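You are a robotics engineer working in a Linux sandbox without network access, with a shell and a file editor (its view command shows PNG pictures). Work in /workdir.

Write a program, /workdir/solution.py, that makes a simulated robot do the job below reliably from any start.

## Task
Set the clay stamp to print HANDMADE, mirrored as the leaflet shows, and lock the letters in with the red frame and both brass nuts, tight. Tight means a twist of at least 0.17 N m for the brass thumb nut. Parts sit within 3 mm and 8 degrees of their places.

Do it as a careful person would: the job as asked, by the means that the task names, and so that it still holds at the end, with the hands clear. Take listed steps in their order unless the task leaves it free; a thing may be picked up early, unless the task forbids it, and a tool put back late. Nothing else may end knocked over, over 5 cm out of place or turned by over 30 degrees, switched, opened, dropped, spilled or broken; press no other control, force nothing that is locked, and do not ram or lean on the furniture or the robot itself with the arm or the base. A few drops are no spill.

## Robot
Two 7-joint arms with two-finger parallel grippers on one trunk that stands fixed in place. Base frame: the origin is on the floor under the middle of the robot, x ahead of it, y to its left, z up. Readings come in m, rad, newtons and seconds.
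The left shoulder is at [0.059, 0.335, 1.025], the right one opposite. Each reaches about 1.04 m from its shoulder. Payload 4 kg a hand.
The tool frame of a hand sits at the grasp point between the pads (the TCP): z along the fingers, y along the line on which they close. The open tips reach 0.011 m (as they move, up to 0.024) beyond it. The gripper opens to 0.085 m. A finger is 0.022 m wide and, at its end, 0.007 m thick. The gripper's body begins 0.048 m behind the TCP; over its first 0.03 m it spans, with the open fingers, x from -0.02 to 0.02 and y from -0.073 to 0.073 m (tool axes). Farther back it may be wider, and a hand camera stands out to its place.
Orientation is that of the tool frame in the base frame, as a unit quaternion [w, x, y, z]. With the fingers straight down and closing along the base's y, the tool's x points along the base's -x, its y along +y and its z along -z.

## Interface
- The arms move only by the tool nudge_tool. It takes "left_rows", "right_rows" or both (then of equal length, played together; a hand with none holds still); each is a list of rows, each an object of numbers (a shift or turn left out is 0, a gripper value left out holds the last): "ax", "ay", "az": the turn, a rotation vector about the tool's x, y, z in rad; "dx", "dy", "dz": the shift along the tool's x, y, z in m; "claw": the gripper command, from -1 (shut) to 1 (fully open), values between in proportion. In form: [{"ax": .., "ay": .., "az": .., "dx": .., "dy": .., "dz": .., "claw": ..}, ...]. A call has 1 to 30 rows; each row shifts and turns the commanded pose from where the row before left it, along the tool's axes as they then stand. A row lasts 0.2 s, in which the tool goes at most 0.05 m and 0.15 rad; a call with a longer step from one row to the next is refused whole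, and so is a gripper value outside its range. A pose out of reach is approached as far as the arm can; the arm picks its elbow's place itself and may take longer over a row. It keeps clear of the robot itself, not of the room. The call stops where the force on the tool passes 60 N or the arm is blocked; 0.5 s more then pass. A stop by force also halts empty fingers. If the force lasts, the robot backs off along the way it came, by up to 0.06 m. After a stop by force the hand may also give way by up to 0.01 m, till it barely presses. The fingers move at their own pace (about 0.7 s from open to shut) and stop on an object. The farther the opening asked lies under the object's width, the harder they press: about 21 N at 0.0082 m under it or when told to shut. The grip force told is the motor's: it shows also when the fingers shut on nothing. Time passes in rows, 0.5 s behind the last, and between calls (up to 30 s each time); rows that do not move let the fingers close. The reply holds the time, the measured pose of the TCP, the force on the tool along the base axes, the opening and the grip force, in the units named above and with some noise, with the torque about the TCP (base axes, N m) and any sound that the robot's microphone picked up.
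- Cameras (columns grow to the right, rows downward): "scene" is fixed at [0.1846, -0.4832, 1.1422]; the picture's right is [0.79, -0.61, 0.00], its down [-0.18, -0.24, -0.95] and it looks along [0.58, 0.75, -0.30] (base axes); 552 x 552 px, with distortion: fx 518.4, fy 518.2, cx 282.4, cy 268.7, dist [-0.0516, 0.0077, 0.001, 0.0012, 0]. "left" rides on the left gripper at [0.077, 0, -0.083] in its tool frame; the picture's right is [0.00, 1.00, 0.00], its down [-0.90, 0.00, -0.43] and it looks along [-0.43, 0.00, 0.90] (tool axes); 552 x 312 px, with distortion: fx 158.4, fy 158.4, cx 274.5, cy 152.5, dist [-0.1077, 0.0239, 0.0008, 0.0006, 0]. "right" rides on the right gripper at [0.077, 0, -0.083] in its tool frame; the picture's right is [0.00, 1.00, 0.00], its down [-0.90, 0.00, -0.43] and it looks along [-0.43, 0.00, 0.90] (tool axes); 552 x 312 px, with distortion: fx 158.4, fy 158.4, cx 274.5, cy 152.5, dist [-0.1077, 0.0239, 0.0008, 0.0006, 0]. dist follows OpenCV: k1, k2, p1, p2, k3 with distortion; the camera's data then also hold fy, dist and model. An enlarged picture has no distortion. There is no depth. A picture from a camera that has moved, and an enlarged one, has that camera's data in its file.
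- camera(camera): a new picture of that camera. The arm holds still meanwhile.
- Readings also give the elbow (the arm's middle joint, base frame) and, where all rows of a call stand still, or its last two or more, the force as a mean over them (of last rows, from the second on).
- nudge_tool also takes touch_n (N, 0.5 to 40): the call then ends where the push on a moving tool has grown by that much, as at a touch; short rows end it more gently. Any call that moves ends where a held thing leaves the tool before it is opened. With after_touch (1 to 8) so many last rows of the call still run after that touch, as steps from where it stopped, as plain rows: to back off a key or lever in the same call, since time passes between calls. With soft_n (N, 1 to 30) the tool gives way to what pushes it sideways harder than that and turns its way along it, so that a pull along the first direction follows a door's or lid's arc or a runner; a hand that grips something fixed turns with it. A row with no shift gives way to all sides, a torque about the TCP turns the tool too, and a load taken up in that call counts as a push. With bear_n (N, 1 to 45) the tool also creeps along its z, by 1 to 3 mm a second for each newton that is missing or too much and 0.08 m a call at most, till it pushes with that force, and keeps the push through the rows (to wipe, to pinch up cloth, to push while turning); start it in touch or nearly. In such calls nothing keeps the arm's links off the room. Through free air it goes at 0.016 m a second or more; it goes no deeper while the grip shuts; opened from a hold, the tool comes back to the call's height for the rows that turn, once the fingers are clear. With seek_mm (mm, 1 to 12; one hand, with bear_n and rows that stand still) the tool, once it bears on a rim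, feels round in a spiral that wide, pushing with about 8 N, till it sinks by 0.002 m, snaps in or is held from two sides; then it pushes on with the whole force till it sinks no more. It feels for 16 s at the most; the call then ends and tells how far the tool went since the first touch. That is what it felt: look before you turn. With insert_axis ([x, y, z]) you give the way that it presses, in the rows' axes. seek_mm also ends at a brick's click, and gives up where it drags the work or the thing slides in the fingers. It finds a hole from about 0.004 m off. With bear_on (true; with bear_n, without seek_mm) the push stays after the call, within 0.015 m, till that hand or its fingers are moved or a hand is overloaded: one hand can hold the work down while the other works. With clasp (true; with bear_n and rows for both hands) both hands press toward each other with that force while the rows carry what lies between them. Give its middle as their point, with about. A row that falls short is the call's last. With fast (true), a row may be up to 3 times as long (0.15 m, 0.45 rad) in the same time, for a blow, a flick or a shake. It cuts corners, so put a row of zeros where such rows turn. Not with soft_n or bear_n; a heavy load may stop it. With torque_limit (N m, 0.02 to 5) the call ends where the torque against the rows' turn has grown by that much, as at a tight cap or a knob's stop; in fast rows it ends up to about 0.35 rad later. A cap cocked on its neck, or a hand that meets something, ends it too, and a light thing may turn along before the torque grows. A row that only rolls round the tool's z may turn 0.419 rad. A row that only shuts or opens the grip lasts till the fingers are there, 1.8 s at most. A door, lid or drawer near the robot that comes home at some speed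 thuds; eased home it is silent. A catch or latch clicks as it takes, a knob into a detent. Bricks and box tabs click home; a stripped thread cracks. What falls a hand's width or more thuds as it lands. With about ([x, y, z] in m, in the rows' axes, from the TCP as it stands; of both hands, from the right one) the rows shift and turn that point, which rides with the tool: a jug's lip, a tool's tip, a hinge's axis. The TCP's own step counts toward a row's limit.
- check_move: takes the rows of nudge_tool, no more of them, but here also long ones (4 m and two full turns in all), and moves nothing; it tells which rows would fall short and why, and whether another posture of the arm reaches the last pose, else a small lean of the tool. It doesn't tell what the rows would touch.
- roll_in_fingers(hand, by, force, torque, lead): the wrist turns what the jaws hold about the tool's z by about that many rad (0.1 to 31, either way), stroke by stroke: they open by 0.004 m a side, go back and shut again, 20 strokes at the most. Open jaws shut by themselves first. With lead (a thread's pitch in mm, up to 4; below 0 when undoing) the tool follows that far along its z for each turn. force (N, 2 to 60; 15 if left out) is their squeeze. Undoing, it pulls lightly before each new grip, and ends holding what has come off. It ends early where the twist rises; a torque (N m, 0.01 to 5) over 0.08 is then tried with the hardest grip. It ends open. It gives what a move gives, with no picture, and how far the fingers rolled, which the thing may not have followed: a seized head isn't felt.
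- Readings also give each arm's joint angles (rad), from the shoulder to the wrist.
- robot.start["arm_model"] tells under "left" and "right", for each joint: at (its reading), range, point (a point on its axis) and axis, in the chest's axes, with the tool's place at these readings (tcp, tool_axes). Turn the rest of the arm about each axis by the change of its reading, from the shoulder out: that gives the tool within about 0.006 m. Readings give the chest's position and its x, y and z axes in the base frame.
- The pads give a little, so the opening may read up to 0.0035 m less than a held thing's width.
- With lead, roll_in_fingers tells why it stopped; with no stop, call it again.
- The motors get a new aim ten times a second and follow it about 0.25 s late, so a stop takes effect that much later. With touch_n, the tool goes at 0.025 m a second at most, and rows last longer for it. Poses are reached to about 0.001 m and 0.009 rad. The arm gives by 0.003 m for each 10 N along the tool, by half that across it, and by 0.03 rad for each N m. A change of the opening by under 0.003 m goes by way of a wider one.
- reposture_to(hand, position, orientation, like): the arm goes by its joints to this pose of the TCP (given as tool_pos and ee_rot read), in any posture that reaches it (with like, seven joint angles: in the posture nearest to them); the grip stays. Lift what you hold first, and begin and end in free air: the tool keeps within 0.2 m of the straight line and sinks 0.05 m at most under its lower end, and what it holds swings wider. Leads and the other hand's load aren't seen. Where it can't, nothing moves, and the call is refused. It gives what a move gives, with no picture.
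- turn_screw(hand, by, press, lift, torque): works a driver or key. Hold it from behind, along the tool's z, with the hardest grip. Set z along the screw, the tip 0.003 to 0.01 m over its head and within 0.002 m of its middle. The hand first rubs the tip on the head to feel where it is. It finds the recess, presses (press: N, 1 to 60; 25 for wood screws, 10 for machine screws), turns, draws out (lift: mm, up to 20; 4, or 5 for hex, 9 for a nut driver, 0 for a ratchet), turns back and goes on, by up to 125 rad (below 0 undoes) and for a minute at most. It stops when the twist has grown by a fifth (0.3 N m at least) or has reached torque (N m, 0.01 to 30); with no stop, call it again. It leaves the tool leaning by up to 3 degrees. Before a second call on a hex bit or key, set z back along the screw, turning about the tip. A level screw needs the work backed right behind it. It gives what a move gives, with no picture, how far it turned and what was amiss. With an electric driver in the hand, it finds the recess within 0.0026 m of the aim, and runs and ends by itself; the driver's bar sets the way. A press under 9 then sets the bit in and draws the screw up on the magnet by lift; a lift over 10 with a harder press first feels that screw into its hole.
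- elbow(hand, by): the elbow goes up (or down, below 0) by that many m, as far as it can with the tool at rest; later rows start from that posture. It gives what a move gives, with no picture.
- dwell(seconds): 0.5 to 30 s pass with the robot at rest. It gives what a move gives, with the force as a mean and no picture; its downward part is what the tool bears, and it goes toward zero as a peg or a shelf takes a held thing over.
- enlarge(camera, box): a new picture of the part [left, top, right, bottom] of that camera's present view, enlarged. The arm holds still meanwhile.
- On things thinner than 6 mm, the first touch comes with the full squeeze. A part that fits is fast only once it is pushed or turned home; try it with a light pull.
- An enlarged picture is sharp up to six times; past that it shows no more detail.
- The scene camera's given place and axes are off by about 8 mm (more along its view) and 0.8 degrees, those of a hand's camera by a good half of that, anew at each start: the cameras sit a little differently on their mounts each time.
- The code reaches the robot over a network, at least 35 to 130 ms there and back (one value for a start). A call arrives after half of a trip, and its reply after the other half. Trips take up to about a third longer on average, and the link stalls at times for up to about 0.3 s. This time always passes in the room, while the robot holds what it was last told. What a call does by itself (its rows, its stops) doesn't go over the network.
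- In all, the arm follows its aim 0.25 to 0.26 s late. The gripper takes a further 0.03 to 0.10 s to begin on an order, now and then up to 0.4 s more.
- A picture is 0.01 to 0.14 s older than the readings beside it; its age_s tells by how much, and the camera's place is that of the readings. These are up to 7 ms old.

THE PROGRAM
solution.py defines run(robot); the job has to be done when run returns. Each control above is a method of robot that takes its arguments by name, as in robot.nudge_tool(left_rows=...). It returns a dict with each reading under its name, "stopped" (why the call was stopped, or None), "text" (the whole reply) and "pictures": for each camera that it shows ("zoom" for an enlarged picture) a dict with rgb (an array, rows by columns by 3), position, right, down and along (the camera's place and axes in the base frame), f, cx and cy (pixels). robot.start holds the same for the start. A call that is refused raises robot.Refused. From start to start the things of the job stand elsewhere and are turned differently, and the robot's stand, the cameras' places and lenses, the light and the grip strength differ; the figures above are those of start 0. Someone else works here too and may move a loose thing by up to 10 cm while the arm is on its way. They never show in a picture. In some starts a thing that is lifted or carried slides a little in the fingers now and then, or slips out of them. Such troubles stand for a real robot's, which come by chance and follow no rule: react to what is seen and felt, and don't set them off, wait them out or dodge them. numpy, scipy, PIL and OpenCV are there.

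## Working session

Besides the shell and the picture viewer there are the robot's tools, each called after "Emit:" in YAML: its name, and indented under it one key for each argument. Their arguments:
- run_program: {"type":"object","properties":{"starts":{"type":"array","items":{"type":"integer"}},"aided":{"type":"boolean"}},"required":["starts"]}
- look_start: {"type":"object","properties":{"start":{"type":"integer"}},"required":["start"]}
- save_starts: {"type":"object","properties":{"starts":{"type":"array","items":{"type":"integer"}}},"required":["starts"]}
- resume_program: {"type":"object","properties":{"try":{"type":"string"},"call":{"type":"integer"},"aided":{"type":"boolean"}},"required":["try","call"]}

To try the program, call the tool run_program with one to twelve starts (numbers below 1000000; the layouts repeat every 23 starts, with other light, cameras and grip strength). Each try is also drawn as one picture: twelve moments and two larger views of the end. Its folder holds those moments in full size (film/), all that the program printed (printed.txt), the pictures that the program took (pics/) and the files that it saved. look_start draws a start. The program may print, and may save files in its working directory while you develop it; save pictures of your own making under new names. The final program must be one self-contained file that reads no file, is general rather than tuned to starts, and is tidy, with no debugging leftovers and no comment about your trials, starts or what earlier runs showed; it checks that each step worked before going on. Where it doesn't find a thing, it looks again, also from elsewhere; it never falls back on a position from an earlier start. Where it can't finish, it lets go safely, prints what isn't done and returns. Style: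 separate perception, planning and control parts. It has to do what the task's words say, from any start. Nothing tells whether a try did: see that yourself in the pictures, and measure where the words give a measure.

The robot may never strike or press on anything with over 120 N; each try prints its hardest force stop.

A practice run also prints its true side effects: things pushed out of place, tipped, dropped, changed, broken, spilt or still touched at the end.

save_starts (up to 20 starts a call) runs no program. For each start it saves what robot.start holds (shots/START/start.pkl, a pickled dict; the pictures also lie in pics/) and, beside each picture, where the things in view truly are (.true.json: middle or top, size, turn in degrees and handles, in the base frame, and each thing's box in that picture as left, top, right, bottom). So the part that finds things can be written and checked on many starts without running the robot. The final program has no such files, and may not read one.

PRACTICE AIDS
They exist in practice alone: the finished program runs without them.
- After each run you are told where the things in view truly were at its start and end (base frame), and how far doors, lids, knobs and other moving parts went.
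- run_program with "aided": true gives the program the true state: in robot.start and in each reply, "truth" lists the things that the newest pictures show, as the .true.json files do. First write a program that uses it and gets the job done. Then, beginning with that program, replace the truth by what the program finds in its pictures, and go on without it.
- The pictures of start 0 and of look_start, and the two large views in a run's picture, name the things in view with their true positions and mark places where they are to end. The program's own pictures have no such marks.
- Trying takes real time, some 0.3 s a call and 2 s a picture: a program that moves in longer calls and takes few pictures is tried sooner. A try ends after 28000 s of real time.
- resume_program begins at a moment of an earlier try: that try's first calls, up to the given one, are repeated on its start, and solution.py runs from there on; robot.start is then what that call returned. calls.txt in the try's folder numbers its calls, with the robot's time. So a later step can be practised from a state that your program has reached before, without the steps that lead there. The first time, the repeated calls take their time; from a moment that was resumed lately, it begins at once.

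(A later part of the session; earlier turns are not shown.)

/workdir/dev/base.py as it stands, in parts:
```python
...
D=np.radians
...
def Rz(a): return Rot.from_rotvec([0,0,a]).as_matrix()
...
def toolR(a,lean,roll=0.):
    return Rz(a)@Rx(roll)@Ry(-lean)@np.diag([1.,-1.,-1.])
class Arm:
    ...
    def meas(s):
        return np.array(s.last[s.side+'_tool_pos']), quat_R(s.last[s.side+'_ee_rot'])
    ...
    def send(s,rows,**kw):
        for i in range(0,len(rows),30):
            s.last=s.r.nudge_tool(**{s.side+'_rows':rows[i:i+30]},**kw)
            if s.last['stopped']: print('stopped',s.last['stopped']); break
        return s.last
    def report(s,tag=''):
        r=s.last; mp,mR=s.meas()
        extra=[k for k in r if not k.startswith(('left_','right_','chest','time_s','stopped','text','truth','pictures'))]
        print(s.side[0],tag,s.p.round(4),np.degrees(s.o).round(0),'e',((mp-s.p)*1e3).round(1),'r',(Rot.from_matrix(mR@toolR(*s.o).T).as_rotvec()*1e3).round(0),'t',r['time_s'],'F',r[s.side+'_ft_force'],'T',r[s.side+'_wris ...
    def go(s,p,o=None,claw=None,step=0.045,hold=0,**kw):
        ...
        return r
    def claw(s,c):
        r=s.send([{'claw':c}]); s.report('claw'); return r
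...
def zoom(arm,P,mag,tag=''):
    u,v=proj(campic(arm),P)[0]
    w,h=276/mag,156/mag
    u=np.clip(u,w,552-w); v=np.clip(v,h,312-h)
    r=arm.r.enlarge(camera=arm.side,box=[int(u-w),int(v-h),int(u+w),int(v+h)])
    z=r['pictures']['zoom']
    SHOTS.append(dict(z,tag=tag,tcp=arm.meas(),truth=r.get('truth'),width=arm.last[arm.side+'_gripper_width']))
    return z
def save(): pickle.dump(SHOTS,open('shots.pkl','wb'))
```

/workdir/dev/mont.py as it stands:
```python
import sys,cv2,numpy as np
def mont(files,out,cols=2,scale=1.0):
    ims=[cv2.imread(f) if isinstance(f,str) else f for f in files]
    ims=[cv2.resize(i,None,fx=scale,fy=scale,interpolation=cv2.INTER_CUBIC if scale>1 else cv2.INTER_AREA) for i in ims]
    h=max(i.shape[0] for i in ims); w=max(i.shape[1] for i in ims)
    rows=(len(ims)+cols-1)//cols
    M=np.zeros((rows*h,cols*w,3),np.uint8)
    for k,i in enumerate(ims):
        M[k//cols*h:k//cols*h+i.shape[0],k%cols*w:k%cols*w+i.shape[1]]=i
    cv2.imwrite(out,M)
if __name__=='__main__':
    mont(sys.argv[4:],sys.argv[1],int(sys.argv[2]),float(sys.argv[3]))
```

View /tmp/m.png

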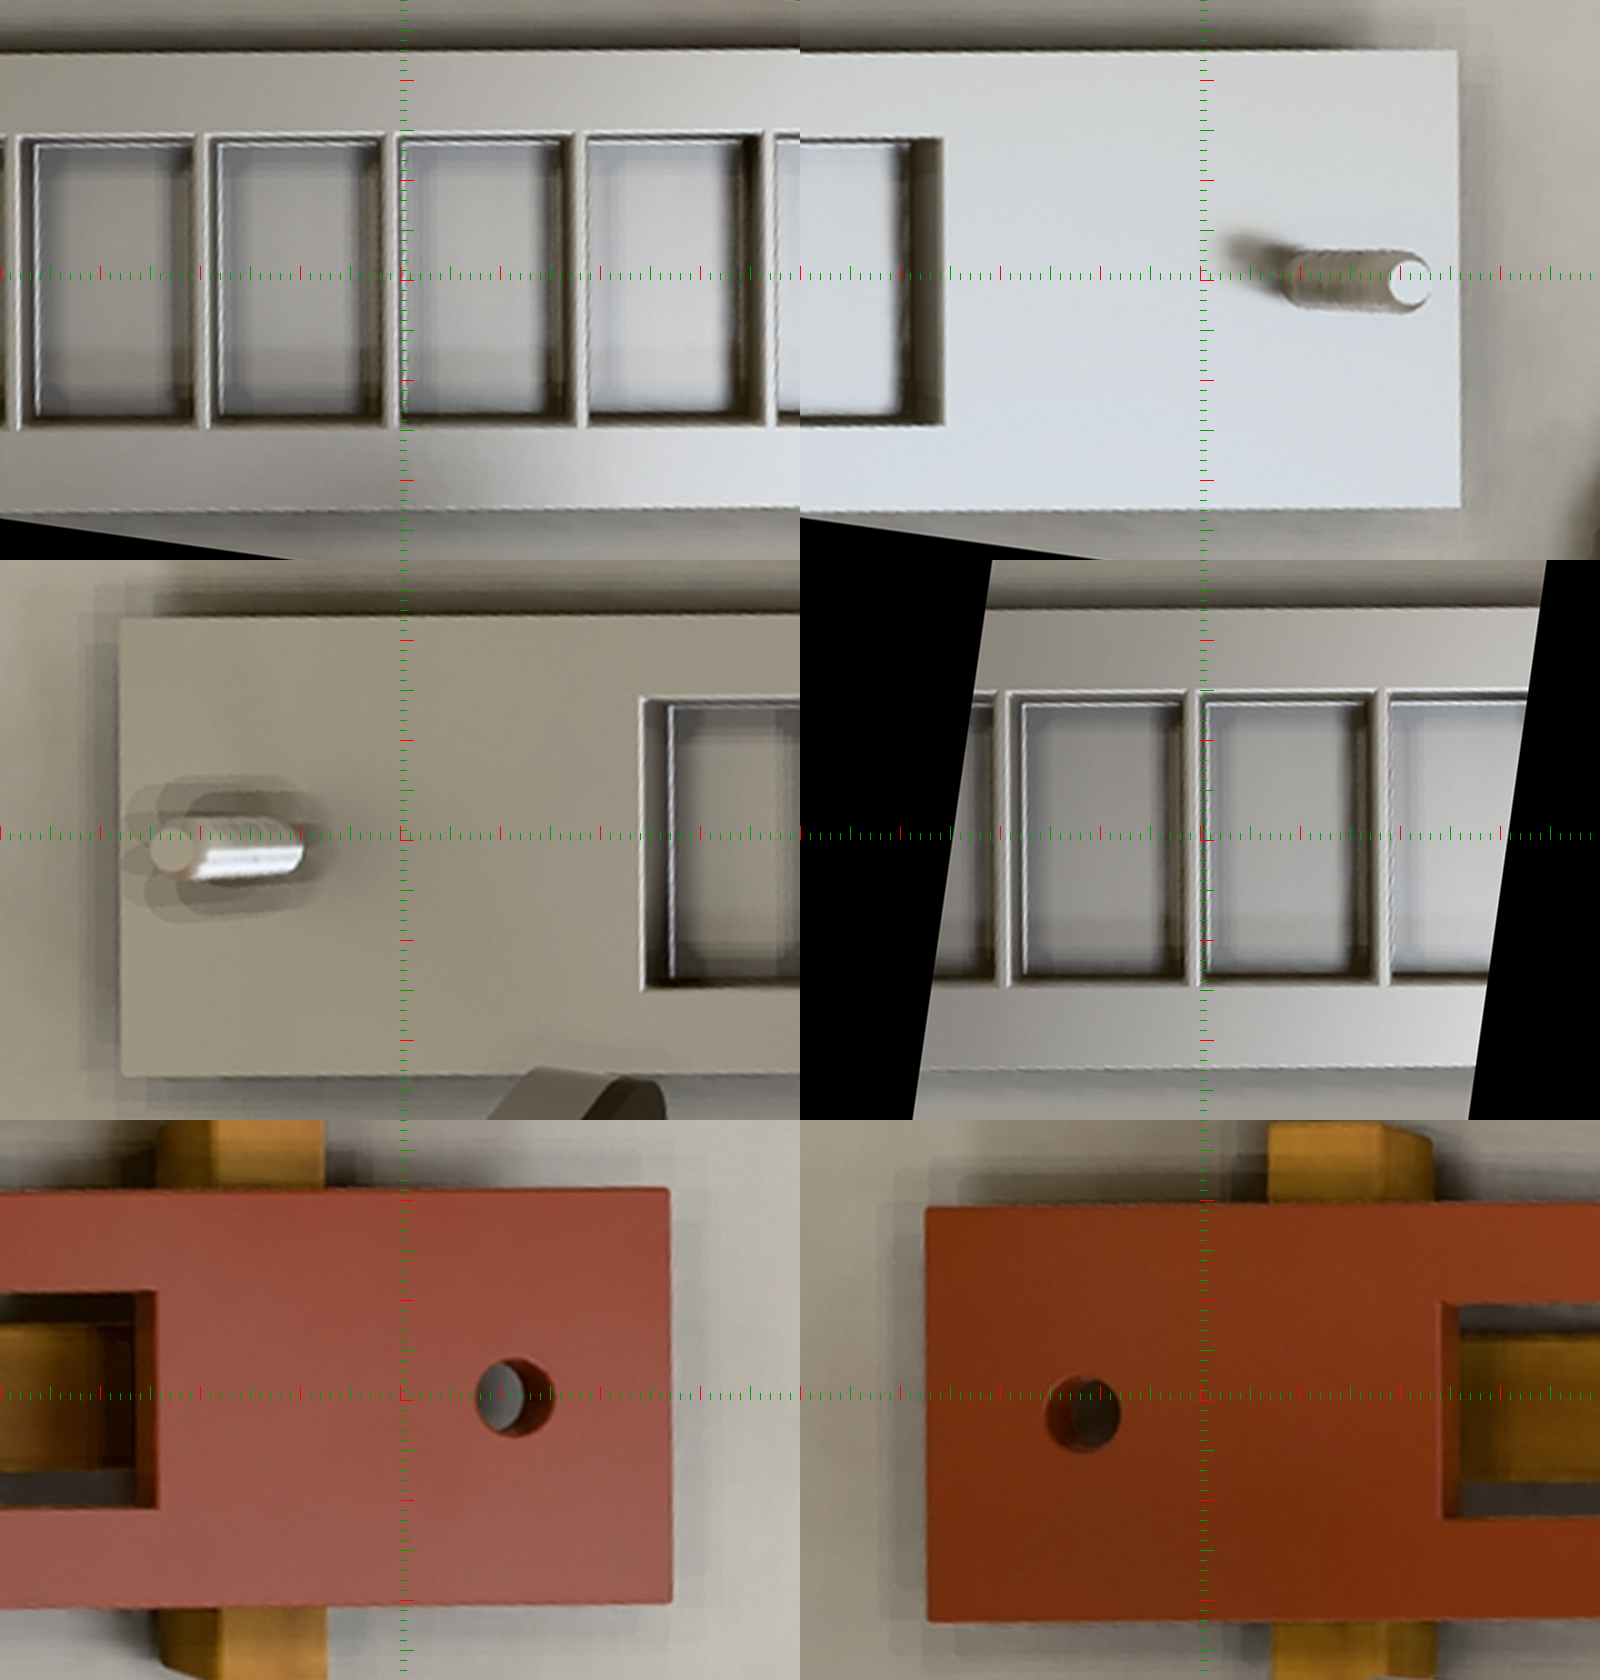

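```bash
cd /workdir; cat dev/base.py > solution.py; cat >> solution.py <<'EOF'

def run(robot):
    L=Arm(robot,'left'); R=Arm(robot,'right'); L.verbose=False; R.verbose=False
    R.go([0.33,-0.25,1.05])
    L.go([0.60,0.12,0.90],[-90,25.5])
    rng=np.random.default_rng(1)
    def e(P):
        return ((L.meas()[0]-P)*1e3).round(1).tolist()
    def er():
        return (Rot.from_matrix(L.meas()[1]@toolR(*L.o).T).as_rotvec()*1e3).round(0).tolist()
    for mode in ('tiny','gain1','gain.5','descend','descend1','dwell'):
        for k in range(4):
            P=np.array([[0.745,0.05,0.83],[0.6,0.1,0.83],[0.745,0.15,0.83],[0.57,0.0,0.83]][k])+rng.normal(size=3)*.004
            L.go(P); out=[e(P)]; r0=er()
            for i in range(5):
                if mode=='tiny': L.go(P+[0,0,1e-4*(-1)**i])
                if mode=='gain1': L.go(L.p+(P-L.meas()[0]))
                if mode=='gain.5': L.go(L.p+.5*(P-L.meas()[0]))
                if mode=='descend': P=P-[0,0,.005]; L.go(P,step=.0013)
                if mode=='descend1':
                    d=P-L.meas()[0]; d[2]=0; P=P-[0,0,.005]; L.go(L.p+d*(i>0)-[0,0,.005],step=.0013)
                if mode=='dwell': L.last=robot.dwell(seconds=0.5)
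                out.append(e(P))
            print(mode,out,r0,er())
EOF
```

```text
(no output)
```

Emit:
run_program:
  starts: [0]

```text
start 0: the program ran to its end; ended at 176 s after 146 calls; force stops 0; side effects: none; picture: runs/007_start0/film.png
truly, at the start (base frame, m): type holder middle [0.742, 0.081, 0.755], turned -82.0 degrees; letter h block middle [0.565, 0.116, 0.76], turned -89.0 degrees; letter a block middle [0.567, 0.166, 0.76], turned -96.0 degrees; letter n block middle [0.629, 0.214, 0.76], turned -90.0 degrees; letter d block middle [0.562, 0.016, 0.76], turned 92.0 degrees; letter m block middle [0.624, 0.064, 0.76], turned -94.0 degrees; letter a block middle [0.622, 0.014, 0.76], turned -87.0 degrees; letter d block middle [0.627, 0.164, 0.76], turned 85.0 degrees; letter e block middle [0.564, 0.066, 0.76], turned -95.0 degrees; clamp frame middle [0.854, 0.153, 0.756], turned -85.0 degrees; brass thumb nut middle [0.681, 0.294, 0.746], turned -80.0 degrees; brass thumb nut middle [0.734, -0.086, 0.746], turned -65.0 degrees; letter t block middle [0.569, 0.216, 0.76], turned -97.0 degrees; brush carton middle [0.64, -0.218, 0.749], turned -2.0 degrees; letter k block middle [0.625, 0.114, 0.76], turned -88.0 degrees; type tray middle [0.595, 0.115, 0.745], turned -92.0 degrees
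truly, at the end (base frame, m): type holder middle [0.742, 0.081, 0.755], turned -82.0 degrees; letter h block middle [0.565, 0.116, 0.76], turned -89.0 degrees; letter a block middle [0.567, 0.166, 0.76], turned -96.0 degrees; letter n block middle [0.629, 0.214, 0.76], turned -90.0 degrees; letter d block middle [0.562, 0.016, 0.76], turned 92.0 degrees; letter m block middle [0.624, 0.064, 0.76], turned -94.0 degrees; letter a block middle [0.622, 0.014, 0.76], turned -87.0 degrees; letter d block middle [0.627, 0.164, 0.76], turned 85.0 degrees; letter e block middle [0.564, 0.066, 0.76], turned -95.0 degrees; clamp frame middle [0.854, 0.153, 0.756], turned -85.0 degrees; brass thumb nut middle [0.734, -0.086, 0.746], turned -65.0 degrees; letter k block middle [0.625, 0.114, 0.76], turned -88.0 degrees; type tray middle [0.595, 0.115, 0.745], turned -92.0 degrees; letter t block middle [0.569, 0.216, 0.76], turned -97.0 degrees; brush carton middle [0.64, -0.218, 0.749], turned -2.0 degrees; trinket dish middle [0.765, -0.215, 0.75], turned -90.0 degrees
truly, parts that move: brown mailer left front ear turns from 90 (shut) to 0 (open) degrees: -0 at the start, -0 to -0 on the way, -0 at the end
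, 0.8]] [3.0, 0.0, -0.0] [3.0, 0.0, -0.0]
gain.5 [[2.0, 1.0, -2.5], [0.5, -0.2, 0.1], [-0.4, 0.5, -0.3], [-0.3, 0.5, -0.1], [-0.1, -0.9, 0.4], [-0.2, -0.8, 0.3]] [2.0, 4.0, -1.0] [2.0, 1.0, -0.0]
gain.5 [[3.5, -0.6, -0.2], [-0.1, 0.9, -0.6], [-0.4, 0.1, 0.7], [0.1, -0.6, -0.4], [0.2, -0.6, -0.2], [-0.8, 0.2, 0.7]] [2.0, 1.0, -0.0] [3.0, 0.0, -0.0]
gain.5 [[-0.4, -1.6, 2.2], [0.7, -0.5, 0.2], [0.0, -0.1, 0.1], [-0.1, -0.1, 0.0], [-0.1, -0.1, 0.0], [-0.1, -0.1, 0.0]] [3.0, 0.0, -0.0] [2.0, 1.0, -0.0]
gain.5 [[4.8, -1.2, 0.1], [1.2, -0.8, 0.1], [-0.4, -0.8, -0.3], [-1.3, 0.0, -0.4], [-0.6, 0.7, -0.1], [-1.4, -0.2, 0.7]] [4.0, -1.0, 0.0] [2.0, 1.0, -0.0]
descend [[5.0, -0.0, 1.6], [1.5, -0.9, 1.1], [0.5, 0.3, 1.2], [-0.3, -0.2, -0.4], [-0.3, 0.1, 1.5], [0.6, -0.8, 0.6]] [2.0, 4.0, -1.0] [2.0, 1.0, -0.0]
descend [[2.2, -2.2, 2.0], [1.6, -1.6, 0.8], [0.3, -1.0, 1.4], [1.8, -0.8, 2.2], [1.3, -2.0, 1.5], [0.5, -2.8, 2.1]] [2.0, 1.0, -0.0] [2.0, 1.0, -0.0]
descend [[-0.7, 0.4, 3.2], [0.3, -1.6, 3.1], [0.5, -0.9, 4.1], [-0.4, -1.8, 3.9], [0.1, -2.0, 3.0], [0.5, -1.8, 3.2]] [2.0, 4.0, -1.0] [2.0, 1.0, -0.0]
descend [[0.3, -1.1, 2.9], [0.0, -2.0, 2.3], [-0.3, -1.6, 2.8], [0.6, -2.6, 2.5], [0.7, -2.6, 2.9], [0.4, -2.2, 3.1]] [2.0, -1.0, 0.0] [2.0, 1.0, -0.0]
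descend1 [[2.7, -1.8, 3.1], [1.0, -2.5, 4.1], [0.7, -0.8, 3.4], [-1.0, 0.7, 4.7], [-1.6, -0.4, 4.3], [-0.2, 1.0, 5.0]] [2.0, 1.0, -0.0] [2.0, 1.0, -0.0]
descend1 [[-0.5, 1.6, 3.1], [-0.8, -1.3, 2.7], [0.9, -0.0, 2.1], [0.4, -1.1, 4.7], [-0.4, 0.8, 3.6], [-0.1, -1.1, 3.1]] [2.0, -1.0, 0.0] [2.0, 1.0, -0.0]
descend1 [[2.8, -1.0, 3.5], [1.8, -2.0, 3.6], [-1.5, -0.6, 4.2], [-0.4, 1.0, 4.1], [0.2, -0.3, 3.0], [-0.9, -0.1, 5.4]] [2.0, 4.0, -1.0] [2.0, 1.0, -0.0]
descend1 [[1.9, -1.9, 4.6], [0.1, -2.6, 4.5], [0.9, 0.2, 4.5], [-0.9, -0.1, 5.0], [-1.5, 0.6, 4.0], [0.4, -0.3, 4.3]] [4.0, -1.0, 0.0] [2.0, 1.0, -0.0]
dwell [[-0.5, -0.1, 4.2], [-0.4, -0.7, 4.7], [-0.4, -0.7, 4.7], [-0.4, -0.7, 4.7], [-0.4, -0.7, 4.7], [-0.4, -0.7, 4.7]] [2.0, 4.0, -1.0] [2.0, 1.0, -0.0]
dwell [[-1.2, -1.5, 4.3], [-0.9, -1.7, 3.9], [-1.0, -1.6, 3.9], [-1.0, -1.6, 3.9], [-1.0, -1.6, 3.9], [-1.0, -1.6, 3.9]] [0.0, -6.0, -0.0] [2.0, 1.0, -0.0]
dwell [[-1.4, -3.2, 2.3], [-0.8, -3.5, 3.5], [-0.8, -3.5, 3.4], [-0.8, -3.5, 3.4], [-0.8, -3.5, 3.4], [-0.8, -3.5, 3.4]] [2.0, 4.0, -1.0] [2.0, 1.0, -0.0]
dwell [[-4.3, -4.9, 7.3], [-3.9, -4.8, 7.5], [-3.9, -4.8, 7.5], [-3.9, -4.8, 7.5], [-3.9, -4.7, 7.5], [-3.9, -4.8, 7.5]] [4.0, -1.0, 0.0] [2.0, 1.0, -0.0]
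```

```bash
cd /workdir; cat runs/007_start0/printed.txt | tr -d ' '
```

```text
tiny[[-0.4,-1.7,0.7],[-0.7,-1.7,1.0],[-1.3,-0.9,0.2],[-0.9,-0.1,0.2],[-0.2,-0.7,0.1],[0.4,0.0,1.3]][0.0,5.0,-4.0][-1.0,1.0,-2.0]
tiny[[1.1,-1.4,1.2],[2.0,-1.2,1.3],[1.5,-1.4,0.4],[0.6,-0.6,0.5],[0.7,-0.7,0.6],[0.7,-0.7,0.6]][-1.0,-4.0,-0.0][2.0,1.0,-0.0]
tiny[[-1.1,-0.7,2.0],[-0.8,-0.5,1.3],[0.1,-1.1,0.3],[0.2,-1.1,0.7],[0.6,-0.1,-0.4],[0.0,0.3,-0.1]][1.0,4.0,-2.0][3.0,0.0,-0.0]
tiny[[1.8,-1.7,-0.6],[2.0,-1.9,-0.7],[1.9,-1.9,-0.8],[1.1,-1.0,-0.7],[1.1,-1.1,0.6],[0.3,-0.6,-0.6]][4.0,-1.0,0.0][2.0,1.0,-0.0]
gain1[[-0.3,-4.3,-2.3],[0.8,1.1,0.7],[-0.5,0.7,0.6],[0.1,1.7,-0.4],[-0.4,-0.4,1.3],[0.5,0.6,-0.4]][1.0,4.0,-2.0][2.0,1.0,-0.0]
gain1[[-0.4,-0.7,2.0],[0.5,0.3,-1.1],[0.5,0.2,-1.0],[0.3,0.4,0.5],[-0.3,-0.5,0.5],[-0.4,-0.3,0.3]][2.0,-1.0,0.0][2.0,1.0,-0.0]
gain1[[-1.2,-0.6,2.8],[0.3,-0.5,-0.7],[0.2,-0.5,-0.5],[0.2,1.0,-0.6],[-0.4,0.1,-0.3],[1.0,-0.6,0.4]][2.0,4.0,-4.0][3.0,0.0,-0.0]
gain1[[0.9,1.7,-1.3],[0.1,0.2,0.2],[-1.6,-0.1,-0.0],[1.2,-1.7,0.8],[-0.9,-0.4,-0.7],[1.2,-0.3,0.8]][3.0,0.0,-0.0][3.0,0.0,-0.0]
gain.5[[2.0,1.0,-2.5],[0.5,-0.2,0.1],[-0.4,0.5,-0.3],[-0.3,0.5,-0.1],[-0.1,-0.9,0.4],[-0.2,-0.8,0.3]][2.0,4.0,-1.0][2.0,1.0,-0.0]
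gain.5[[3.5,-0.6,-0.2],[-0.1,0.9,-0.6],[-0.4,0.1,0.7],[0.1,-0.6,-0.4],[0.2,-0.6,-0.2],[-0.8,0.2,0.7]][2.0,1.0,-0.0][3.0,0.0,-0.0]
gain.5[[-0.4,-1.6,2.2],[0.7,-0.5,0.2],[0.0,-0.1,0.1],[-0.1,-0.1,0.0],[-0.1,-0.1,0.0],[-0.1,-0.1,0.0]][3.0,0.0,-0.0][2.0,1.0,-0.0]
gain.5[[4.8,-1.2,0.1],[1.2,-0.8,0.1],[-0.4,-0.8,-0.3],[-1.3,0.0,-0.4],[-0.6,0.7,-0.1],[-1.4,-0.2,0.7]][4.0,-1.0,0.0][2.0,1.0,-0.0]
descend[[5.0,-0.0,1.6],[1.5,-0.9,1.1],[0.5,0.3,1.2],[-0.3,-0.2,-0.4],[-0.3,0.1,1.5],[0.6,-0.8,0.6]][2.0,4.0,-1.0][2.0,1.0,-0.0]
descend[[2.2,-2.2,2.0],[1.6,-1.6,0.8],[0.3,-1.0,1.4],[1.8,-0.8,2.2],[1.3,-2.0,1.5],[0.5,-2.8,2.1]][2.0,1.0,-0.0][2.0,1.0,-0.0]
descend[[-0.7,0.4,3.2],[0.3,-1.6,3.1],[0.5,-0.9,4.1],[-0.4,-1.8,3.9],[0.1,-2.0,3.0],[0.5,-1.8,3.2]][2.0,4.0,-1.0][2.0,1.0,-0.0]
descend[[0.3,-1.1,2.9],[0.0,-2.0,2.3],[-0.3,-1.6,2.8],[0.6,-2.6,2.5],[0.7,-2.6,2.9],[0.4,-2.2,3.1]][2.0,-1.0,0.0][2.0,1.0,-0.0]
descend1[[2.7,-1.8,3.1],[1.0,-2.5,4.1],[0.7,-0.8,3.4],[-1.0,0.7,4.7],[-1.6,-0.4,4.3],[-0.2,1.0,5.0]][2.0,1.0,-0.0][2.0,1.0,-0.0]
descend1[[-0.5,1.6,3.1],[-0.8,-1.3,2.7],[0.9,-0.0,2.1],[0.4,-1.1,4.7],[-0.4,0.8,3.6],[-0.1,-1.1,3.1]][2.0,-1.0,0.0][2.0,1.0,-0.0]
descend1[[2.8,-1.0,3.5],[1.8,-2.0,3.6],[-1.5,-0.6,4.2],[-0.4,1.0,4.1],[0.2,-0.3,3.0],[-0.9,-0.1,5.4]][2.0,4.0,-1.0][2.0,1.0,-0.0]
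descend1[[1.9,-1.9,4.6],[0.1,-2.6,4.5],[0.9,0.2,4.5],[-0.9,-0.1,5.0],[-1.5,0.6,4.0],[0.4,-0.3,4.3]][4.0,-1.0,0.0][2.0,1.0,-0.0]
dwell[[-0.5,-0.1,4.2],[-0.4,-0.7,4.7],[-0.4,-0.7,4.7],[-0.4,-0.7,4.7],[-0.4,-0.7,4.7],[-0.4,-0.7,4.7]][2.0,4.0,-1.0][2.0,1.0,-0.0]
dwell[[-1.2,-1.5,4.3],[-0.9,-1.7,3.9],[-1.0,-1.6,3.9],[-1.0,-1.6,3.9],[-1.0,-1.6,3.9],[-1.0,-1.6,3.9]][0.0,-6.0,-0.0][2.0,1.0,-0.0]
dwell[[-1.4,-3.2,2.3],[-0.8,-3.5,3.5],[-0.8,-3.5,3.4],[-0.8,-3.5,3.4],[-0.8,-3.5,3.4],[-0.8,-3.5,3.4]][2.0,4.0,-1.0][2.0,1.0,-0.0]
dwell[[-4.3,-4.9,7.3],[-3.9,-4.8,7.5],[-3.9,-4.8,7.5],[-3.9,-4.8,7.5],[-3.9,-4.7,7.5],[-3.9,-4.8,7.5]][4.0,-1.0,0.0][2.0,1.0,-0.0]
```

```bash
cd /workdir; cat dev/base.py > solution.py; cat >> solution.py <<'EOF'

def run(robot):
    L=Arm(robot,'left'); R=Arm(robot,'right'); L.verbose=False; R.verbose=False
    R.go([0.33,-0.25,1.05])
    P=np.array([0.70,0.10,0.86])
    L.go(P,[-90,25.5])
    def e(): return ' '.join('%.1f'%v for v in (L.meas()[0]-L.p)*1e3)
    def series(name,f,n):
        out=[]
        for i in range(n): f(i); out.append(e())
        print(name,'|'.join(out),L.last['time_s'])
    series('tiny',lambda i:L.go(P+[0,0,1e-4*(-1)**i]),14)
    series('dither8',lambda i:L.send([{'dz':5e-5*(-1)**k} for k in range(8)]),8)
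    series('micro8',lambda i:L.send([{'dz':1e-6*(-1)**k} for k in range(8)]),5)
    series('zero8',lambda i:L.send([{'dz':0.} for k in range(8)]),3)
    series('5mm',lambda i:L.go(P+[0,0,.005*(i%2)]),10)
    series('5mm slow',lambda i:L.go(P+[0,0,.005*(i%2)],step=.0005),10)
    series('5mm touch',lambda i:L.go(P+[0,0,.005*(i%2)],step=.001,touch_n=5),10)
    series('5mm soft',lambda i:L.go(P+[0,0,.005*(i%2)],step=.001,soft_n=5),6)
    series('big',lambda i:L.go(P+[-.12*(i%2),0,0]),10)
    series('tiny',lambda i:L.go(P+[0,0,1e-4*(-1)**i]),6)
    series('bigslow',lambda i:L.go(P+[-.12*(i%2),0,0],step=.012),8)
    series('tiny',lambda i:L.go(P+[0,0,1e-4*(-1)**i]),6)
    print(robot.check_move(left_rows=[{'dy':-0.2}])['text'])
EOF
```

```text
(no output)
```

Emit:
run_program:
  starts: [0]
  aided: true

```text
start 0: the program ran to its end; ended at 164 s after 99 calls; force stops 0; side effects: none; picture: runs/008_start0/film.png
truly, at the start (base frame, m): type holder middle [0.742, 0.081, 0.755], turned -82.0 degrees; letter h block middle [0.565, 0.116, 0.76], turned -89.0 degrees; letter a block middle [0.567, 0.166, 0.76], turned -96.0 degrees; letter n block middle [0.629, 0.214, 0.76], turned -90.0 degrees; letter d block middle [0.562, 0.016, 0.76], turned 92.0 degrees; letter m block middle [0.624, 0.064, 0.76], turned -94.0 degrees; letter a block middle [0.622, 0.014, 0.76], turned -87.0 degrees; letter d block middle [0.627, 0.164, 0.76], turned 85.0 degrees; letter e block middle [0.564, 0.066, 0.76], turned -95.0 degrees; clamp frame middle [0.854, 0.153, 0.756], turned -85.0 degrees; brass thumb nut middle [0.681, 0.294, 0.746], turned -80.0 degrees; brass thumb nut middle [0.734, -0.086, 0.746], turned -65.0 degrees; letter t block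 middle [0.569, 0.216, 0.76], turned -97.0 degrees; brush carton middle [0.64, -0.218, 0.749], turned -2.0 degrees; letter k block middle [0.625, 0.114, 0.76], turned -88.0 degrees; type tray middle [0.595, 0.115, 0.745], turned -92.0 degrees
truly, at the end (base frame, m): type holder middle [0.742, 0.081, 0.755], turned -82.0 degrees; letter h block middle [0.565, 0.116, 0.76], turned -89.0 degrees; letter a block middle [0.567, 0.166, 0.76], turned -96.0 degrees; letter n block middle [0.629, 0.214, 0.76], turned -90.0 degrees; letter d block middle [0.562, 0.016, 0.76], turned 92.0 degrees; letter m block middle [0.624, 0.064, 0.76], turned -94.0 degrees; letter a block middle [0.622, 0.014, 0.76], turned -87.0 degrees; letter d block middle [0.627, 0.164, 0.76], turned 85.0 degrees; letter e block middle [0.564, 0.066, 0.76], turned -95.0 degrees; clamp frame middle [0.854, 0.153, 0.756], turned -85.0 degrees; brass thumb nut middle [0.681, 0.294, 0.746], turned -80.0 degrees; brass thumb nut middle [0.734, -0.086, 0.746], turned -65.0 degrees; letter k block middle [0.625, 0.114, 0.76], turned -88.0 degrees; type tray middle [0.595, 0.115, 0.745], turned -92.0 degrees; frame rest middle [0.854, 0.153, 0.747], turned -85.0 degrees; letter t block middle [0.569, 0.216, 0.76], turned -97.0 degrees
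truly, parts that move: brown mailer left front ear turns from 90 (shut) to 0 (open) degrees: -0 at the start, -0 to -0 on the way, -0 at the end
tiny 0.1 1.0 0.1|-0.5 -0.2 -0.6|-0.6 -0.2 0.3|-0.4 -0.1 -0.6|-0.2 -0.7 0.3|0.6 0.9 0.1|0.3 0.4 0.5|1.5 -0.1 0.1|1.4 0.1 -0.2|0.4 0.7 -0.2|-0.2 -0.4 -0.2|-0.2 -0.2 0.0|-0.3 0.0 1.0|-0.1 -0.1 0.1 16.4
dither8 -0.3 -1.0 0.4|0.0 -1.0 0.2|-0.6 -0.5 0.6|0.2 -0.6 -0.2|0.2 -0.6 -0.3|0.1 -0.5 -0.5|-0.4 0.1 -0.1|-0.4 0.2 -0.1 33.9
micro8 -0.4 0.2 -0.1|-0.4 0.2 -0.1|-0.4 0.1 -0.1|-0.4 0.1 -0.1|-0.4 0.2 -0.1 44.9
zero8 -0.4 0.2 -0.1|-0.4 0.2 -0.1|-0.4 0.1 -0.1 51.4
5mm -0.4 0.2 -0.2|0.0 -0.5 -0.3|0.0 -0.1 -0.1|0.0 -0.1 -0.2|-0.1 -0.2 -0.4|-0.2 -0.1 0.3|-0.9 0.9 -0.6|-0.5 -0.1 -0.6|-0.7 -1.2 0.1|-0.9 -0.7 0.0 59.3
5mm slow 0.1 -1.2 -0.7|0.0 0.1 0.2|-0.3 0.3 -0.3|-0.1 -0.2 -0.6|-0.7 -1.2 -0.2|-0.1 -0.5 0.3|-1.0 -0.6 -0.7|0.1 0.7 -0.1|0.0 -1.0 -0.5|-0.4 -0.3 -0.1 87.2
5mm touch -0.3 0.0 -0.9|0.3 -0.9 0.2|0.0 -0.6 -0.7|-0.5 0.5 -0.2|-0.1 -0.4 -0.3|0.8 0.6 -1.1|0.7 -0.2 -0.5|0.8 -0.2 -0.3|-0.4 0.2 -0.9|-0.9 0.1 0.3 105.1
5mm soft -0.8 -0.2 0.0|-0.4 0.1 0.2|-0.7 0.1 -0.1|-0.6 0.0 1.2|-1.0 0.1 -0.1|-0.1 0.1 0.1 115.8
big 0.0 0.0 -0.7|0.7 2.3 1.3|-1.7 -0.8 4.6|2.6 -2.6 1.0|-1.8 -0.7 0.8|-1.2 -0.5 -1.8|-0.2 -1.8 -0.5|-0.3 0.4 -0.6|1.2 0.3 -0.7|0.4 0.6 -1.1 134.2
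tiny 1.2 -1.6 -0.9|1.2 -1.8 0.1|1.2 -0.8 0.0|0.4 0.0 0.0|-0.4 -1.2 0.9|-1.3 -0.1 1.0 140.3
bigslow -1.3 -0.3 0.9|-1.0 0.3 -0.2|-0.6 -0.4 -0.5|-1.3 1.5 1.3|-2.3 0.2 1.7|1.5 1.3 1.4|-1.1 0.0 -0.4|-0.1 0.6 1.0 159.2
tiny -0.8 2.3 0.1|-0.2 1.7 0.8|-0.4 1.8 1.3|-0.7 0.7 1.5|-0.7 0.9 1.0|-0.9 1.0 0.2 164.4
left hand would fall short: row 1 (row 1: joint 4 at its end (1 is at the shoulder); short by 0.119 m and 0.0 rad; no clear posture reaches the last pose from here)
```

```bash
cd /workdir; cat > dev/reach.py <<'EOF'
import json,numpy as np,sys
sys.path.insert(0,'dev')
from base import *
LAY=[]
for s in range(23):
    th={}
    for ss in (s,s+23):
      for c in ['scene','left','right']:
        try: t=json.load(open(f'shots/{ss}/pics/000_{c}.true.json'))['things']
        except: continue
        for x in t:
            if 'size' in x: th[x['name']+(str(x['centre'][1]>0.1) if 'nut' in x['name'] else '')]=x
    LAY.append(th)
SH={'l':np.array([0.0593,0.335,1.025]),'r':np.array([0.0593,-0.335,1.025])}
def dist(side,tip,R): return np.linalg.norm(tip-R[:,2]*(0.3095+0.022)-SH[side])
if __name__=='__main__':
  for s,th in enumerate(LAY):
    F=np.array(th['clamp frame']['centre']); fy=D(th['clamp frame']['yaw']); H=np.array(th['type holder']['centre']); hy=D(th['type holder']['yaw'])
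    out=[]
    for side,flip in (('l',0),('r',np.pi)):
      for maxlean in (15,30,45):
        best=None
        for roll in range(0,35):
            for lean in range(0,maxlean+1,5):
                sg=-1 if flip else 1
                R1=toolR(fy+flip,D(lean),sg*D(roll)); R2=toolR(hy+flip,D(lean),sg*D(roll))
                if max(dist(side,F,R1),dist(side,F+[0,0,.03],R1),dist(side,H,R2),dist(side,H+[0,0,.03],R2))<0.729: best=(roll,lean);break
            if best: break
        out.append(best)
    st=[H+Rz(hy)@[k*.112,0,0.01] for k in (1,-1)]
    print(s,F[:2],np.degrees(fy).round(),out,'studs',[[round(np.linalg.norm((p-SH[a])[:2]),3) for a in 'lr'] for p in st])
EOF
python3 dev/reach.py | sed 's/np.float64//g'
```

```text
0 [0.854 0.153] -85.0 [(13, 15), (11, 30), (11, 30), None, (32, 30), (32, 30)] studs [[(0.788), (0.762)], [(0.682), (0.85)]]
1 [0.868 0.088] -94.0 [(20, 10), (19, 20), (19, 20), (31, 15), (25, 30), (23, 40)] studs [[(0.74), (0.758)], [(0.684), (0.891)]]
2 [0.819 0.046] -84.0 [(11, 15), (6, 30), (3, 40), (19, 15), (17, 25), (17, 25)] studs [[(0.755), (0.737)], [(0.676), (0.854)]]
3 [0.844 0.104] -82.0 [(12, 15), (8, 30), (6, 45), (29, 15), (27, 25), (27, 25)] studs [[(0.782), (0.766)], [(0.679), (0.856)]]
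4 [0.848 0.042] -106.0 [(21, 0), (21, 0), (21, 0), (23, 15), (12, 30), (4, 45)] studs [[(0.779), (0.75)], [(0.686), (0.852)]]
5 [0.832 0.082] -89.0 [(12, 15), (10, 30), (10, 30), (24, 15), (19, 30), (18, 35)] studs [[(0.749), (0.772)], [(0.703), (0.91)]]
6 [0.836 0.027] -98.0 [(18, 10), (17, 20), (17, 20), (19, 15), (12, 30), (8, 45)] studs [[(0.757), (0.777)], [(0.695), (0.902)]]
7 [0.866 0.156] -88.0 [(16, 15), (15, 20), (15, 20), None, (34, 30), (34, 30)] studs [[(0.753), (0.745)], [(0.696), (0.879)]]
8 [0.837 0.201] -91.0 [(11, 5), (11, 5), (11, 5), None, (32, 30), (30, 35)] studs [[(0.774), (0.789)], [(0.689), (0.892)]]
9 [0.854 0.105] -82.0 [(14, 15), (10, 30), (9, 35), (31, 15), (29, 25), (29, 25)] studs [[(0.782), (0.784)], [(0.685), (0.877)]]
10 [0.856 0.139] -104.0 [(17, 0), (17, 0), (17, 0), None, (24, 30), (16, 45)] studs [[(0.756), (0.779)], [(0.672), (0.887)]]
11 [0.857 0.081] -90.0 [(17, 15), (16, 20), (16, 20), (28, 15), (24, 30), (23, 35)] studs [[(0.752), (0.757)], [(0.708), (0.897)]]
12 [0.824 0.111] -96.0 [(11, 15), (11, 15), (11, 15), (25, 15), (17, 30), (12, 45)] studs [[(0.756), (0.761)], [(0.677), (0.875)]]
13 [0.837 0.053] -91.0 [(15, 15), (13, 25), (13, 25), (22, 15), (17, 30), (16, 35)] studs [[(0.764), (0.781)], [(0.709), (0.911)]]
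14 [0.85  0.139] -109.0 [(16, 0), (16, 0), (16, 0), None, (22, 30), (10, 45)] studs [[(0.767), (0.741)], [(0.701), (0.867)]]
15 [0.837 0.142] -97.0 [(13, 10), (13, 10), (13, 10), (32, 15), (22, 30), (17, 45)] studs [[(0.764), (0.777)], [(0.696), (0.897)]]
16 [0.832 0.191] -96.0 [(11, 0), (11, 0), (11, 0), None, (28, 30), (22, 45)] studs [[(0.751), (0.763)], [(0.694), (0.894)]]
17 [0.834 0.053] -83.0 [(13, 15), (8, 30), (5, 45), (22, 15), (21, 20), (21, 20)] studs [[(0.749), (0.744)], [(0.693), (0.878)]]
18 [0.845 0.111] -93.0 [(14, 15), (14, 15), (14, 15), (29, 15), (22, 30), (20, 40)] studs [[(0.768), (0.751)], [(0.702), (0.876)]]
19 [0.863 0.111] -58.0 [(13, 15), (0, 30), (0, 30), None, None, None] studs [[(0.737), (0.746)], [(0.677), (0.879)]]
20 [0.852 0.08 ] -82.0 [(15, 15), (10, 30), (9, 35), (28, 15), (27, 20), (27, 20)] studs [[(0.758), (0.731)], [(0.683), (0.853)]]
21 [0.848 0.033] -85.0 [(17, 15), (13, 30), (11, 40), (23, 15), (21, 25), (21, 25)] studs [[(0.749), (0.763)], [(0.669), (0.877)]]
22 [0.86  0.106] -75.0 [(14, 15), (8, 30), (4, 45), (33, 10), (33, 10), (33, 10)] studs [[(0.768), (0.755)], [(0.687), (0.868)]]
```

```bash
cd /workdir; python3 - <<'EOF'
s=open('dev/base.py').read()
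s=s.replace("    def claw(s,c):","""    def settle(s,P,tol=0.0004,n=8):
        P=np.array(P,float); v=s.verbose; s.verbose=False
        for i in range(n):
            e=P-s.meas()[0]
            if np.hypot(*e[:2])<tol and abs(e[2])<2*tol: break
            s.go(s.p+e*.7)
        s.verbose=v; print('settled',i,((s.meas()[0]-P)*1e3).round(1))
    def claw(s,c):""")
s=s.replace("""if not k.startswith(('left_','right_','chest','time_s','stopped','text','truth','pictures'))]""","""if not k.startswith(('left','right','chest','time_s','stopped','text','truth','pictures'))]""")
s=s.replace("""'q',np.round(r[s.side+'_joint angles'],2),""","""'z',mp[2],""")
open('dev/base.py','w').write(s)
EOF
cat dev/base.py > solution.py; cat >> solution.py <<'EOF'

def cl(w): return w/0.0425-1
def run(robot):
    L=Arm(robot,'left'); R=Arm(robot,'right'); R.verbose=False
    R.go([0.33,-0.25,1.05])
    N=np.array([0.681,0.294,0.766]); S=np.array([0.7256,0.1929,0.7955])
    L.go(N+[0,0,.06],[0,0],claw=cl(.045)); L.go(N+[0,0,.02]); L.settle(N+[0,0,.02]); L.go(N,step=.005); L.settle(N); L.claw(-1)
    L.go(N+[0,0,.06]); zoom(L,L.meas()[0]-[0,0,.02],5)
    L.go(S+[0,0,.02]); L.go(S+[0,0,.003]); L.settle(S+[0,0,.003],.0003)
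    r=L.go(L.p-[0,0,.012],step=.001,touch_n=3); zoom(L,S-[0,0,.02],5)
    print(r['text'])
    for i in range(6):
        r=robot.roll_in_fingers(hand='left',by=15,force=15,lead=1.0,torque=0.25); L.last=r; L.report('roll'); print(r['stopped'])
        robot.enlarge(camera='scene',box=[240,280,332,372])
        if i==0: print(r['text'])
    save()
EOF
```

```text
(no output)
```

Emit:
run_program:
  starts: [0]
  aided: true

```text
start 0: the program ran to its end; ended at 342 s after 40 calls; force stops 0; side effects: none; picture: runs/009_start0/film.png
truly, at the start (base frame, m): type holder middle [0.742, 0.081, 0.755], turned -82.0 degrees; letter h block middle [0.565, 0.116, 0.76], turned -89.0 degrees; letter a block middle [0.567, 0.166, 0.76], turned -96.0 degrees; letter n block middle [0.629, 0.214, 0.76], turned -90.0 degrees; letter d block middle [0.562, 0.016, 0.76], turned 92.0 degrees; letter m block middle [0.624, 0.064, 0.76], turned -94.0 degrees; letter a block middle [0.622, 0.014, 0.76], turned -87.0 degrees; letter d block middle [0.627, 0.164, 0.76], turned 85.0 degrees; letter e block middle [0.564, 0.066, 0.76], turned -95.0 degrees; clamp frame middle [0.854, 0.153, 0.756], turned -85.0 degrees; brass thumb nut middle [0.681, 0.294, 0.746], turned -80.0 degrees; brass thumb nut middle [0.734, -0.086, 0.746], turned -65.0 degrees; letter t block middle [0.569, 0.216, 0.76], turned -97.0 degrees; brush carton middle [0.64, -0.218, 0.749], turned -2.0 degrees; letter k block middle [0.625, 0.114, 0.76], turned -88.0 degrees; type tray middle [0.595, 0.115, 0.745], turned -92.0 degrees
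truly, at the end (base frame, m): type holder middle [0.742, 0.082, 0.755], turned -82.0 degrees; letter h block middle [0.565, 0.116, 0.76], turned -89.0 degrees; letter a block middle [0.567, 0.166, 0.76], turned -96.0 degrees; letter n block middle [0.629, 0.214, 0.76], turned -90.0 degrees; letter d block middle [0.562, 0.016, 0.76], turned 92.0 degrees; letter m block middle [0.624, 0.064, 0.76], turned -94.0 degrees; letter a block middle [0.622, 0.014, 0.76], turned -87.0 degrees; letter d block middle [0.627, 0.164, 0.76], turned 85.0 degrees; letter e block middle [0.564, 0.066, 0.76], turned -95.0 degrees; clamp frame middle [0.854, 0.153, 0.756], turned -85.0 degrees; brass thumb nut middle [0.727, 0.193, 0.764], turned 105.0 degrees; brass thumb nut middle [0.734, -0.086, 0.746], turned -65.0 degrees; letter k block middle [0.625, 0.114, 0.76], turned -88.0 degrees; frame rest middle [0.854, 0.153, 0.747], turned -85.0 degrees; type tray middle [0.595, 0.115, 0.745], turned -92.0 degrees; letter t block middle [0.569, 0.216, 0.76], turned -97.0 degrees
truly, parts that move: brown mailer left front ear turns from 90 (shut) to 0 (open) degrees: -0 at the start, -0 to -0 on the way, -0 at the end
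est axes: [[1.0, 0.0, 0.0], [0.0, 1.0, 0.0], [0.0, 0.0, 1.0]]
stopped in row 7 (left hand): the force on the tool changed by as much as was asked; the commanded pose now lies on the row's line, as far along as the tool got
l roll [0.7268 0.1931 0.7943] [0. 0. 0.] e [-0.5 -0.6 -1.4] r [   10.    -3. -2444.] t 90.7 F [0.3, -0.7, -0.3] T [-0.03, 0.0, 0.02] w 0.0378 0.1 z 0.7929 [('fingers rolled', 14.992), ('strokes', 6)]
None
time_s: 90.7
left_tool_pos: [0.7263, 0.1925, 0.7929]
left_ee_rot: [0.004, -0.342, 0.94, -0.001]
left_ft_force: [0.3, -0.7, -0.3]
left_mean force: [0.1, 0.08, -0.13]
left_wrist_torque: [-0.03, 0.0, 0.02]
left_gripper_width: 0.0378
left_grip_force: 0.1
left_joint angles: [0.099, 1.154, -0.332, 0.764, 0.321, 1.251, 2.105]
left_elbow: [0.4443, 0.3016, 1.1929]
right_tool_pos: [0.3301, -0.2494, 1.0474]
right_ee_rot: [0.0, 0.0, 1.0, 0.0]
right_ft_force: [0.7, 0.2, -0.8]
right_mean force: [0.11, -0.01, 0.02]
right_wrist_torque: [-0.04, -0.03, 0.01]
right_gripper_width: 0.0853
right_grip_force: 0.1
right_joint angles: [-0.257, -0.038, -0.515, 1.888, -0.021, 1.286, 2.89]
right_elbow: [0.0397, -0.3295, 1.4434]
chest position: [-0.0001, -0.0, 1.0248]
chest axes: [[1.0, 0.0, 0.0], [0.0, 1.0, 0.0], [0.0, 0.0, 1.0]]
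fingers rolled: 14.992
strokes: 6
l roll [0.7268 0.1931 0.7943] [0. 0. 0.] e [-0.9 -0.6 -2.4] r [ 3.000e+00 -1.300e+01 -3.142e+03] t 150.3 F [-0.2, -0.5, -0.2] T [-0.01, -0.02, -0.01] w 0.0378 0.0 z 0.7919 [('fingers rolled', 13.265), ('strokes', 5)]
None
l roll [0.7268 0.1931 0.7943] [0. 0. 0.] e [-0.5 -0.3 -3.9] r [   -6.   -17. -2747.] t 217.1 F [-0.4, 0.1, 0.8] T [0.01, 0.02, 0.0] w 0.0366 0.0 z 0.7904 [('fingers rolled', 11.851), ('strokes', 6)]
the twist at the wrist rose to the torque asked for
l roll [0.7268 0.1931 0.7943] [0. 0. 0.] e [-0.1 -1.1 -4.2] r [  -4.   -8. -741.] t 265.1 F [-0.2, -0.2, 1.1] T [-0.03, 0.02, 0.01] w 0.0379 0.1 z 0.7901 [('fingers rolled', 3.7), ('strokes', 5)]
the twist at the wrist rose to the torque asked for
l roll [0.7268 0.1931 0.7943] [0. 0. 0.] e [-0.5  0.6 -3.4] r [    0.    -4. -1253.] t 311.6 F [-0.3, 0.4, 0.8] T [-0.01, 0.01, 0.03] w 0.0379 0.1 z 0.7909 [('fingers rolled', 6.597), ('strokes', 5)]
the twist at the wrist rose to the torque asked for
l roll [0.7268 0.1931 0.7943] [0. 0. 0.] e [-0.3 -0.8 -3. ] r [    2.    -9. -1250.] t 342.3 F [0.6, -0.2, 0.2] T [0.02, -0.03, 0.01] w 0.0379 0.1 z 0.7913 [('fingers rolled', 2.932), ('strokes', 4)]
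the twist at the wrist rose to the torque asked for
```

```bash
cd /workdir; grep -E '^(l |settled|stopped)' runs/009_start0/printed.txt | head -14| cut -c1-230; cd runs/009_start0/pics; ls; python3 /workdir/dev/mont.py /tmp/m.png 4 0.8 *zoom.png
```

```text
l go [0.681 0.294 0.826] [0. 0. 0.] e [ 1.1 -0.4  1.7] r [-2.  4.  4.] t 7.2 F [0.3, -0.6, 0.4] T [0.02, -0.04, -0.01] w 0.0452 0.2 z 0.8277 []
l go [0.681 0.294 0.786] [0. 0. 0.] e [ 1.3 -0.5  3.1] r [-2. -2.  2.] t 8.0 F [0.4, -0.9, 0.8] T [-0.01, 0.08, -0.01] w 0.0452 0.0 z 0.7891 []
settled 7 [-0.5 -0.5  0.1]
l go [0.681 0.294 0.766] [0. 0. 0.] e [-1.1  0.4 -0.5] r [-2.  2.  0.] t 15.7 F [-0.5, 0.1, -1.1] T [-0.01, -0.01, 0.01] w 0.0452 0.1 z 0.7655 []
settled 7 [0.  1.  0.4]
l claw [0.6812 0.2942 0.7659] [0. 0. 0.] e [-0.5  0.1  0.5] r [-2.  2.  2.] t 23.1 F [-0.4, 0.0, -0.2] T [0.01, -0.03, -0.03] w 0.0244 21.0 z 0.7664 []
l go [0.681 0.294 0.826] [0. 0. 0.] e [-1.  -0.9 -0.4] r [-2.  2.  0.] t 24.1 F [0.9, -0.5, -0.3] T [0.02, 0.01, 0.0] w 0.0244 20.8 z 0.8256 []
l go [0.7256 0.1929 0.8155] [0. 0. 0.] e [-3.2 -1.   2. ] r [-4.  2.  2.] t 25.6 F [0.3, -0.4, -0.3] T [0.02, -0.01, -0.01] w 0.0244 21.0 z 0.8175 []
l go [0.7256 0.1929 0.7985] [0. 0. 0.] e [-2.2 -1.8  2.2] r [-2.  2.  2.] t 26.3 F [0.1, 0.5, 0.4] T [-0.02, 0.0, 0.01] w 0.0244 20.6 z 0.8007 []
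settled 1 [ 0.2 -0.1  0.5]
stopped stopped in row 7 (left hand): the force on the tool changed by as much as was asked; the commanded pose now lies on the row's line, as far along as the tool got
l go [0.7271 0.1942 0.785 ] [0. 0. 0.] e [-0.3 -1.1  9.3] r [-2.  2.  2.] t 29.1 F [-0.6, -0.3, 0.5] T [-0.02, 0.0, 0.01] w 0.0244 20.9 z 0.7943 []
stopped in row 7 (left hand): the force on the tool changed by as much as was asked; the commanded pose now lies on the row's line, as far along as the tool got
l roll [0.7268 0.1931 0.7943] [0. 0. 0.] e [-0.5 -0.6 -1.4] r [   10.    -3. -2444.] t 90.7 F [0.3, -0.7, -0.3] T [-0.03, 0.0, 0.02] w 0.0378 0.1 z 0.7929 [('fingers rolled', 14.992), ('strokes', 6)]
000_left.json
000_left.png
000_right.json
000_right.png
000_scene.json
000_scene.png
027_zoom.json
027_zoom.png
033_zoom.json
033_zoom.png
036_zoom.json
036_zoom.png
039_zoom.json
039_zoom.png
042_zoom.json
042_zoom.png
045_zoom.json
045_zoom.png
048_zoom.json
048_zoom.png
051_zoom.json
051_zoom.png
```

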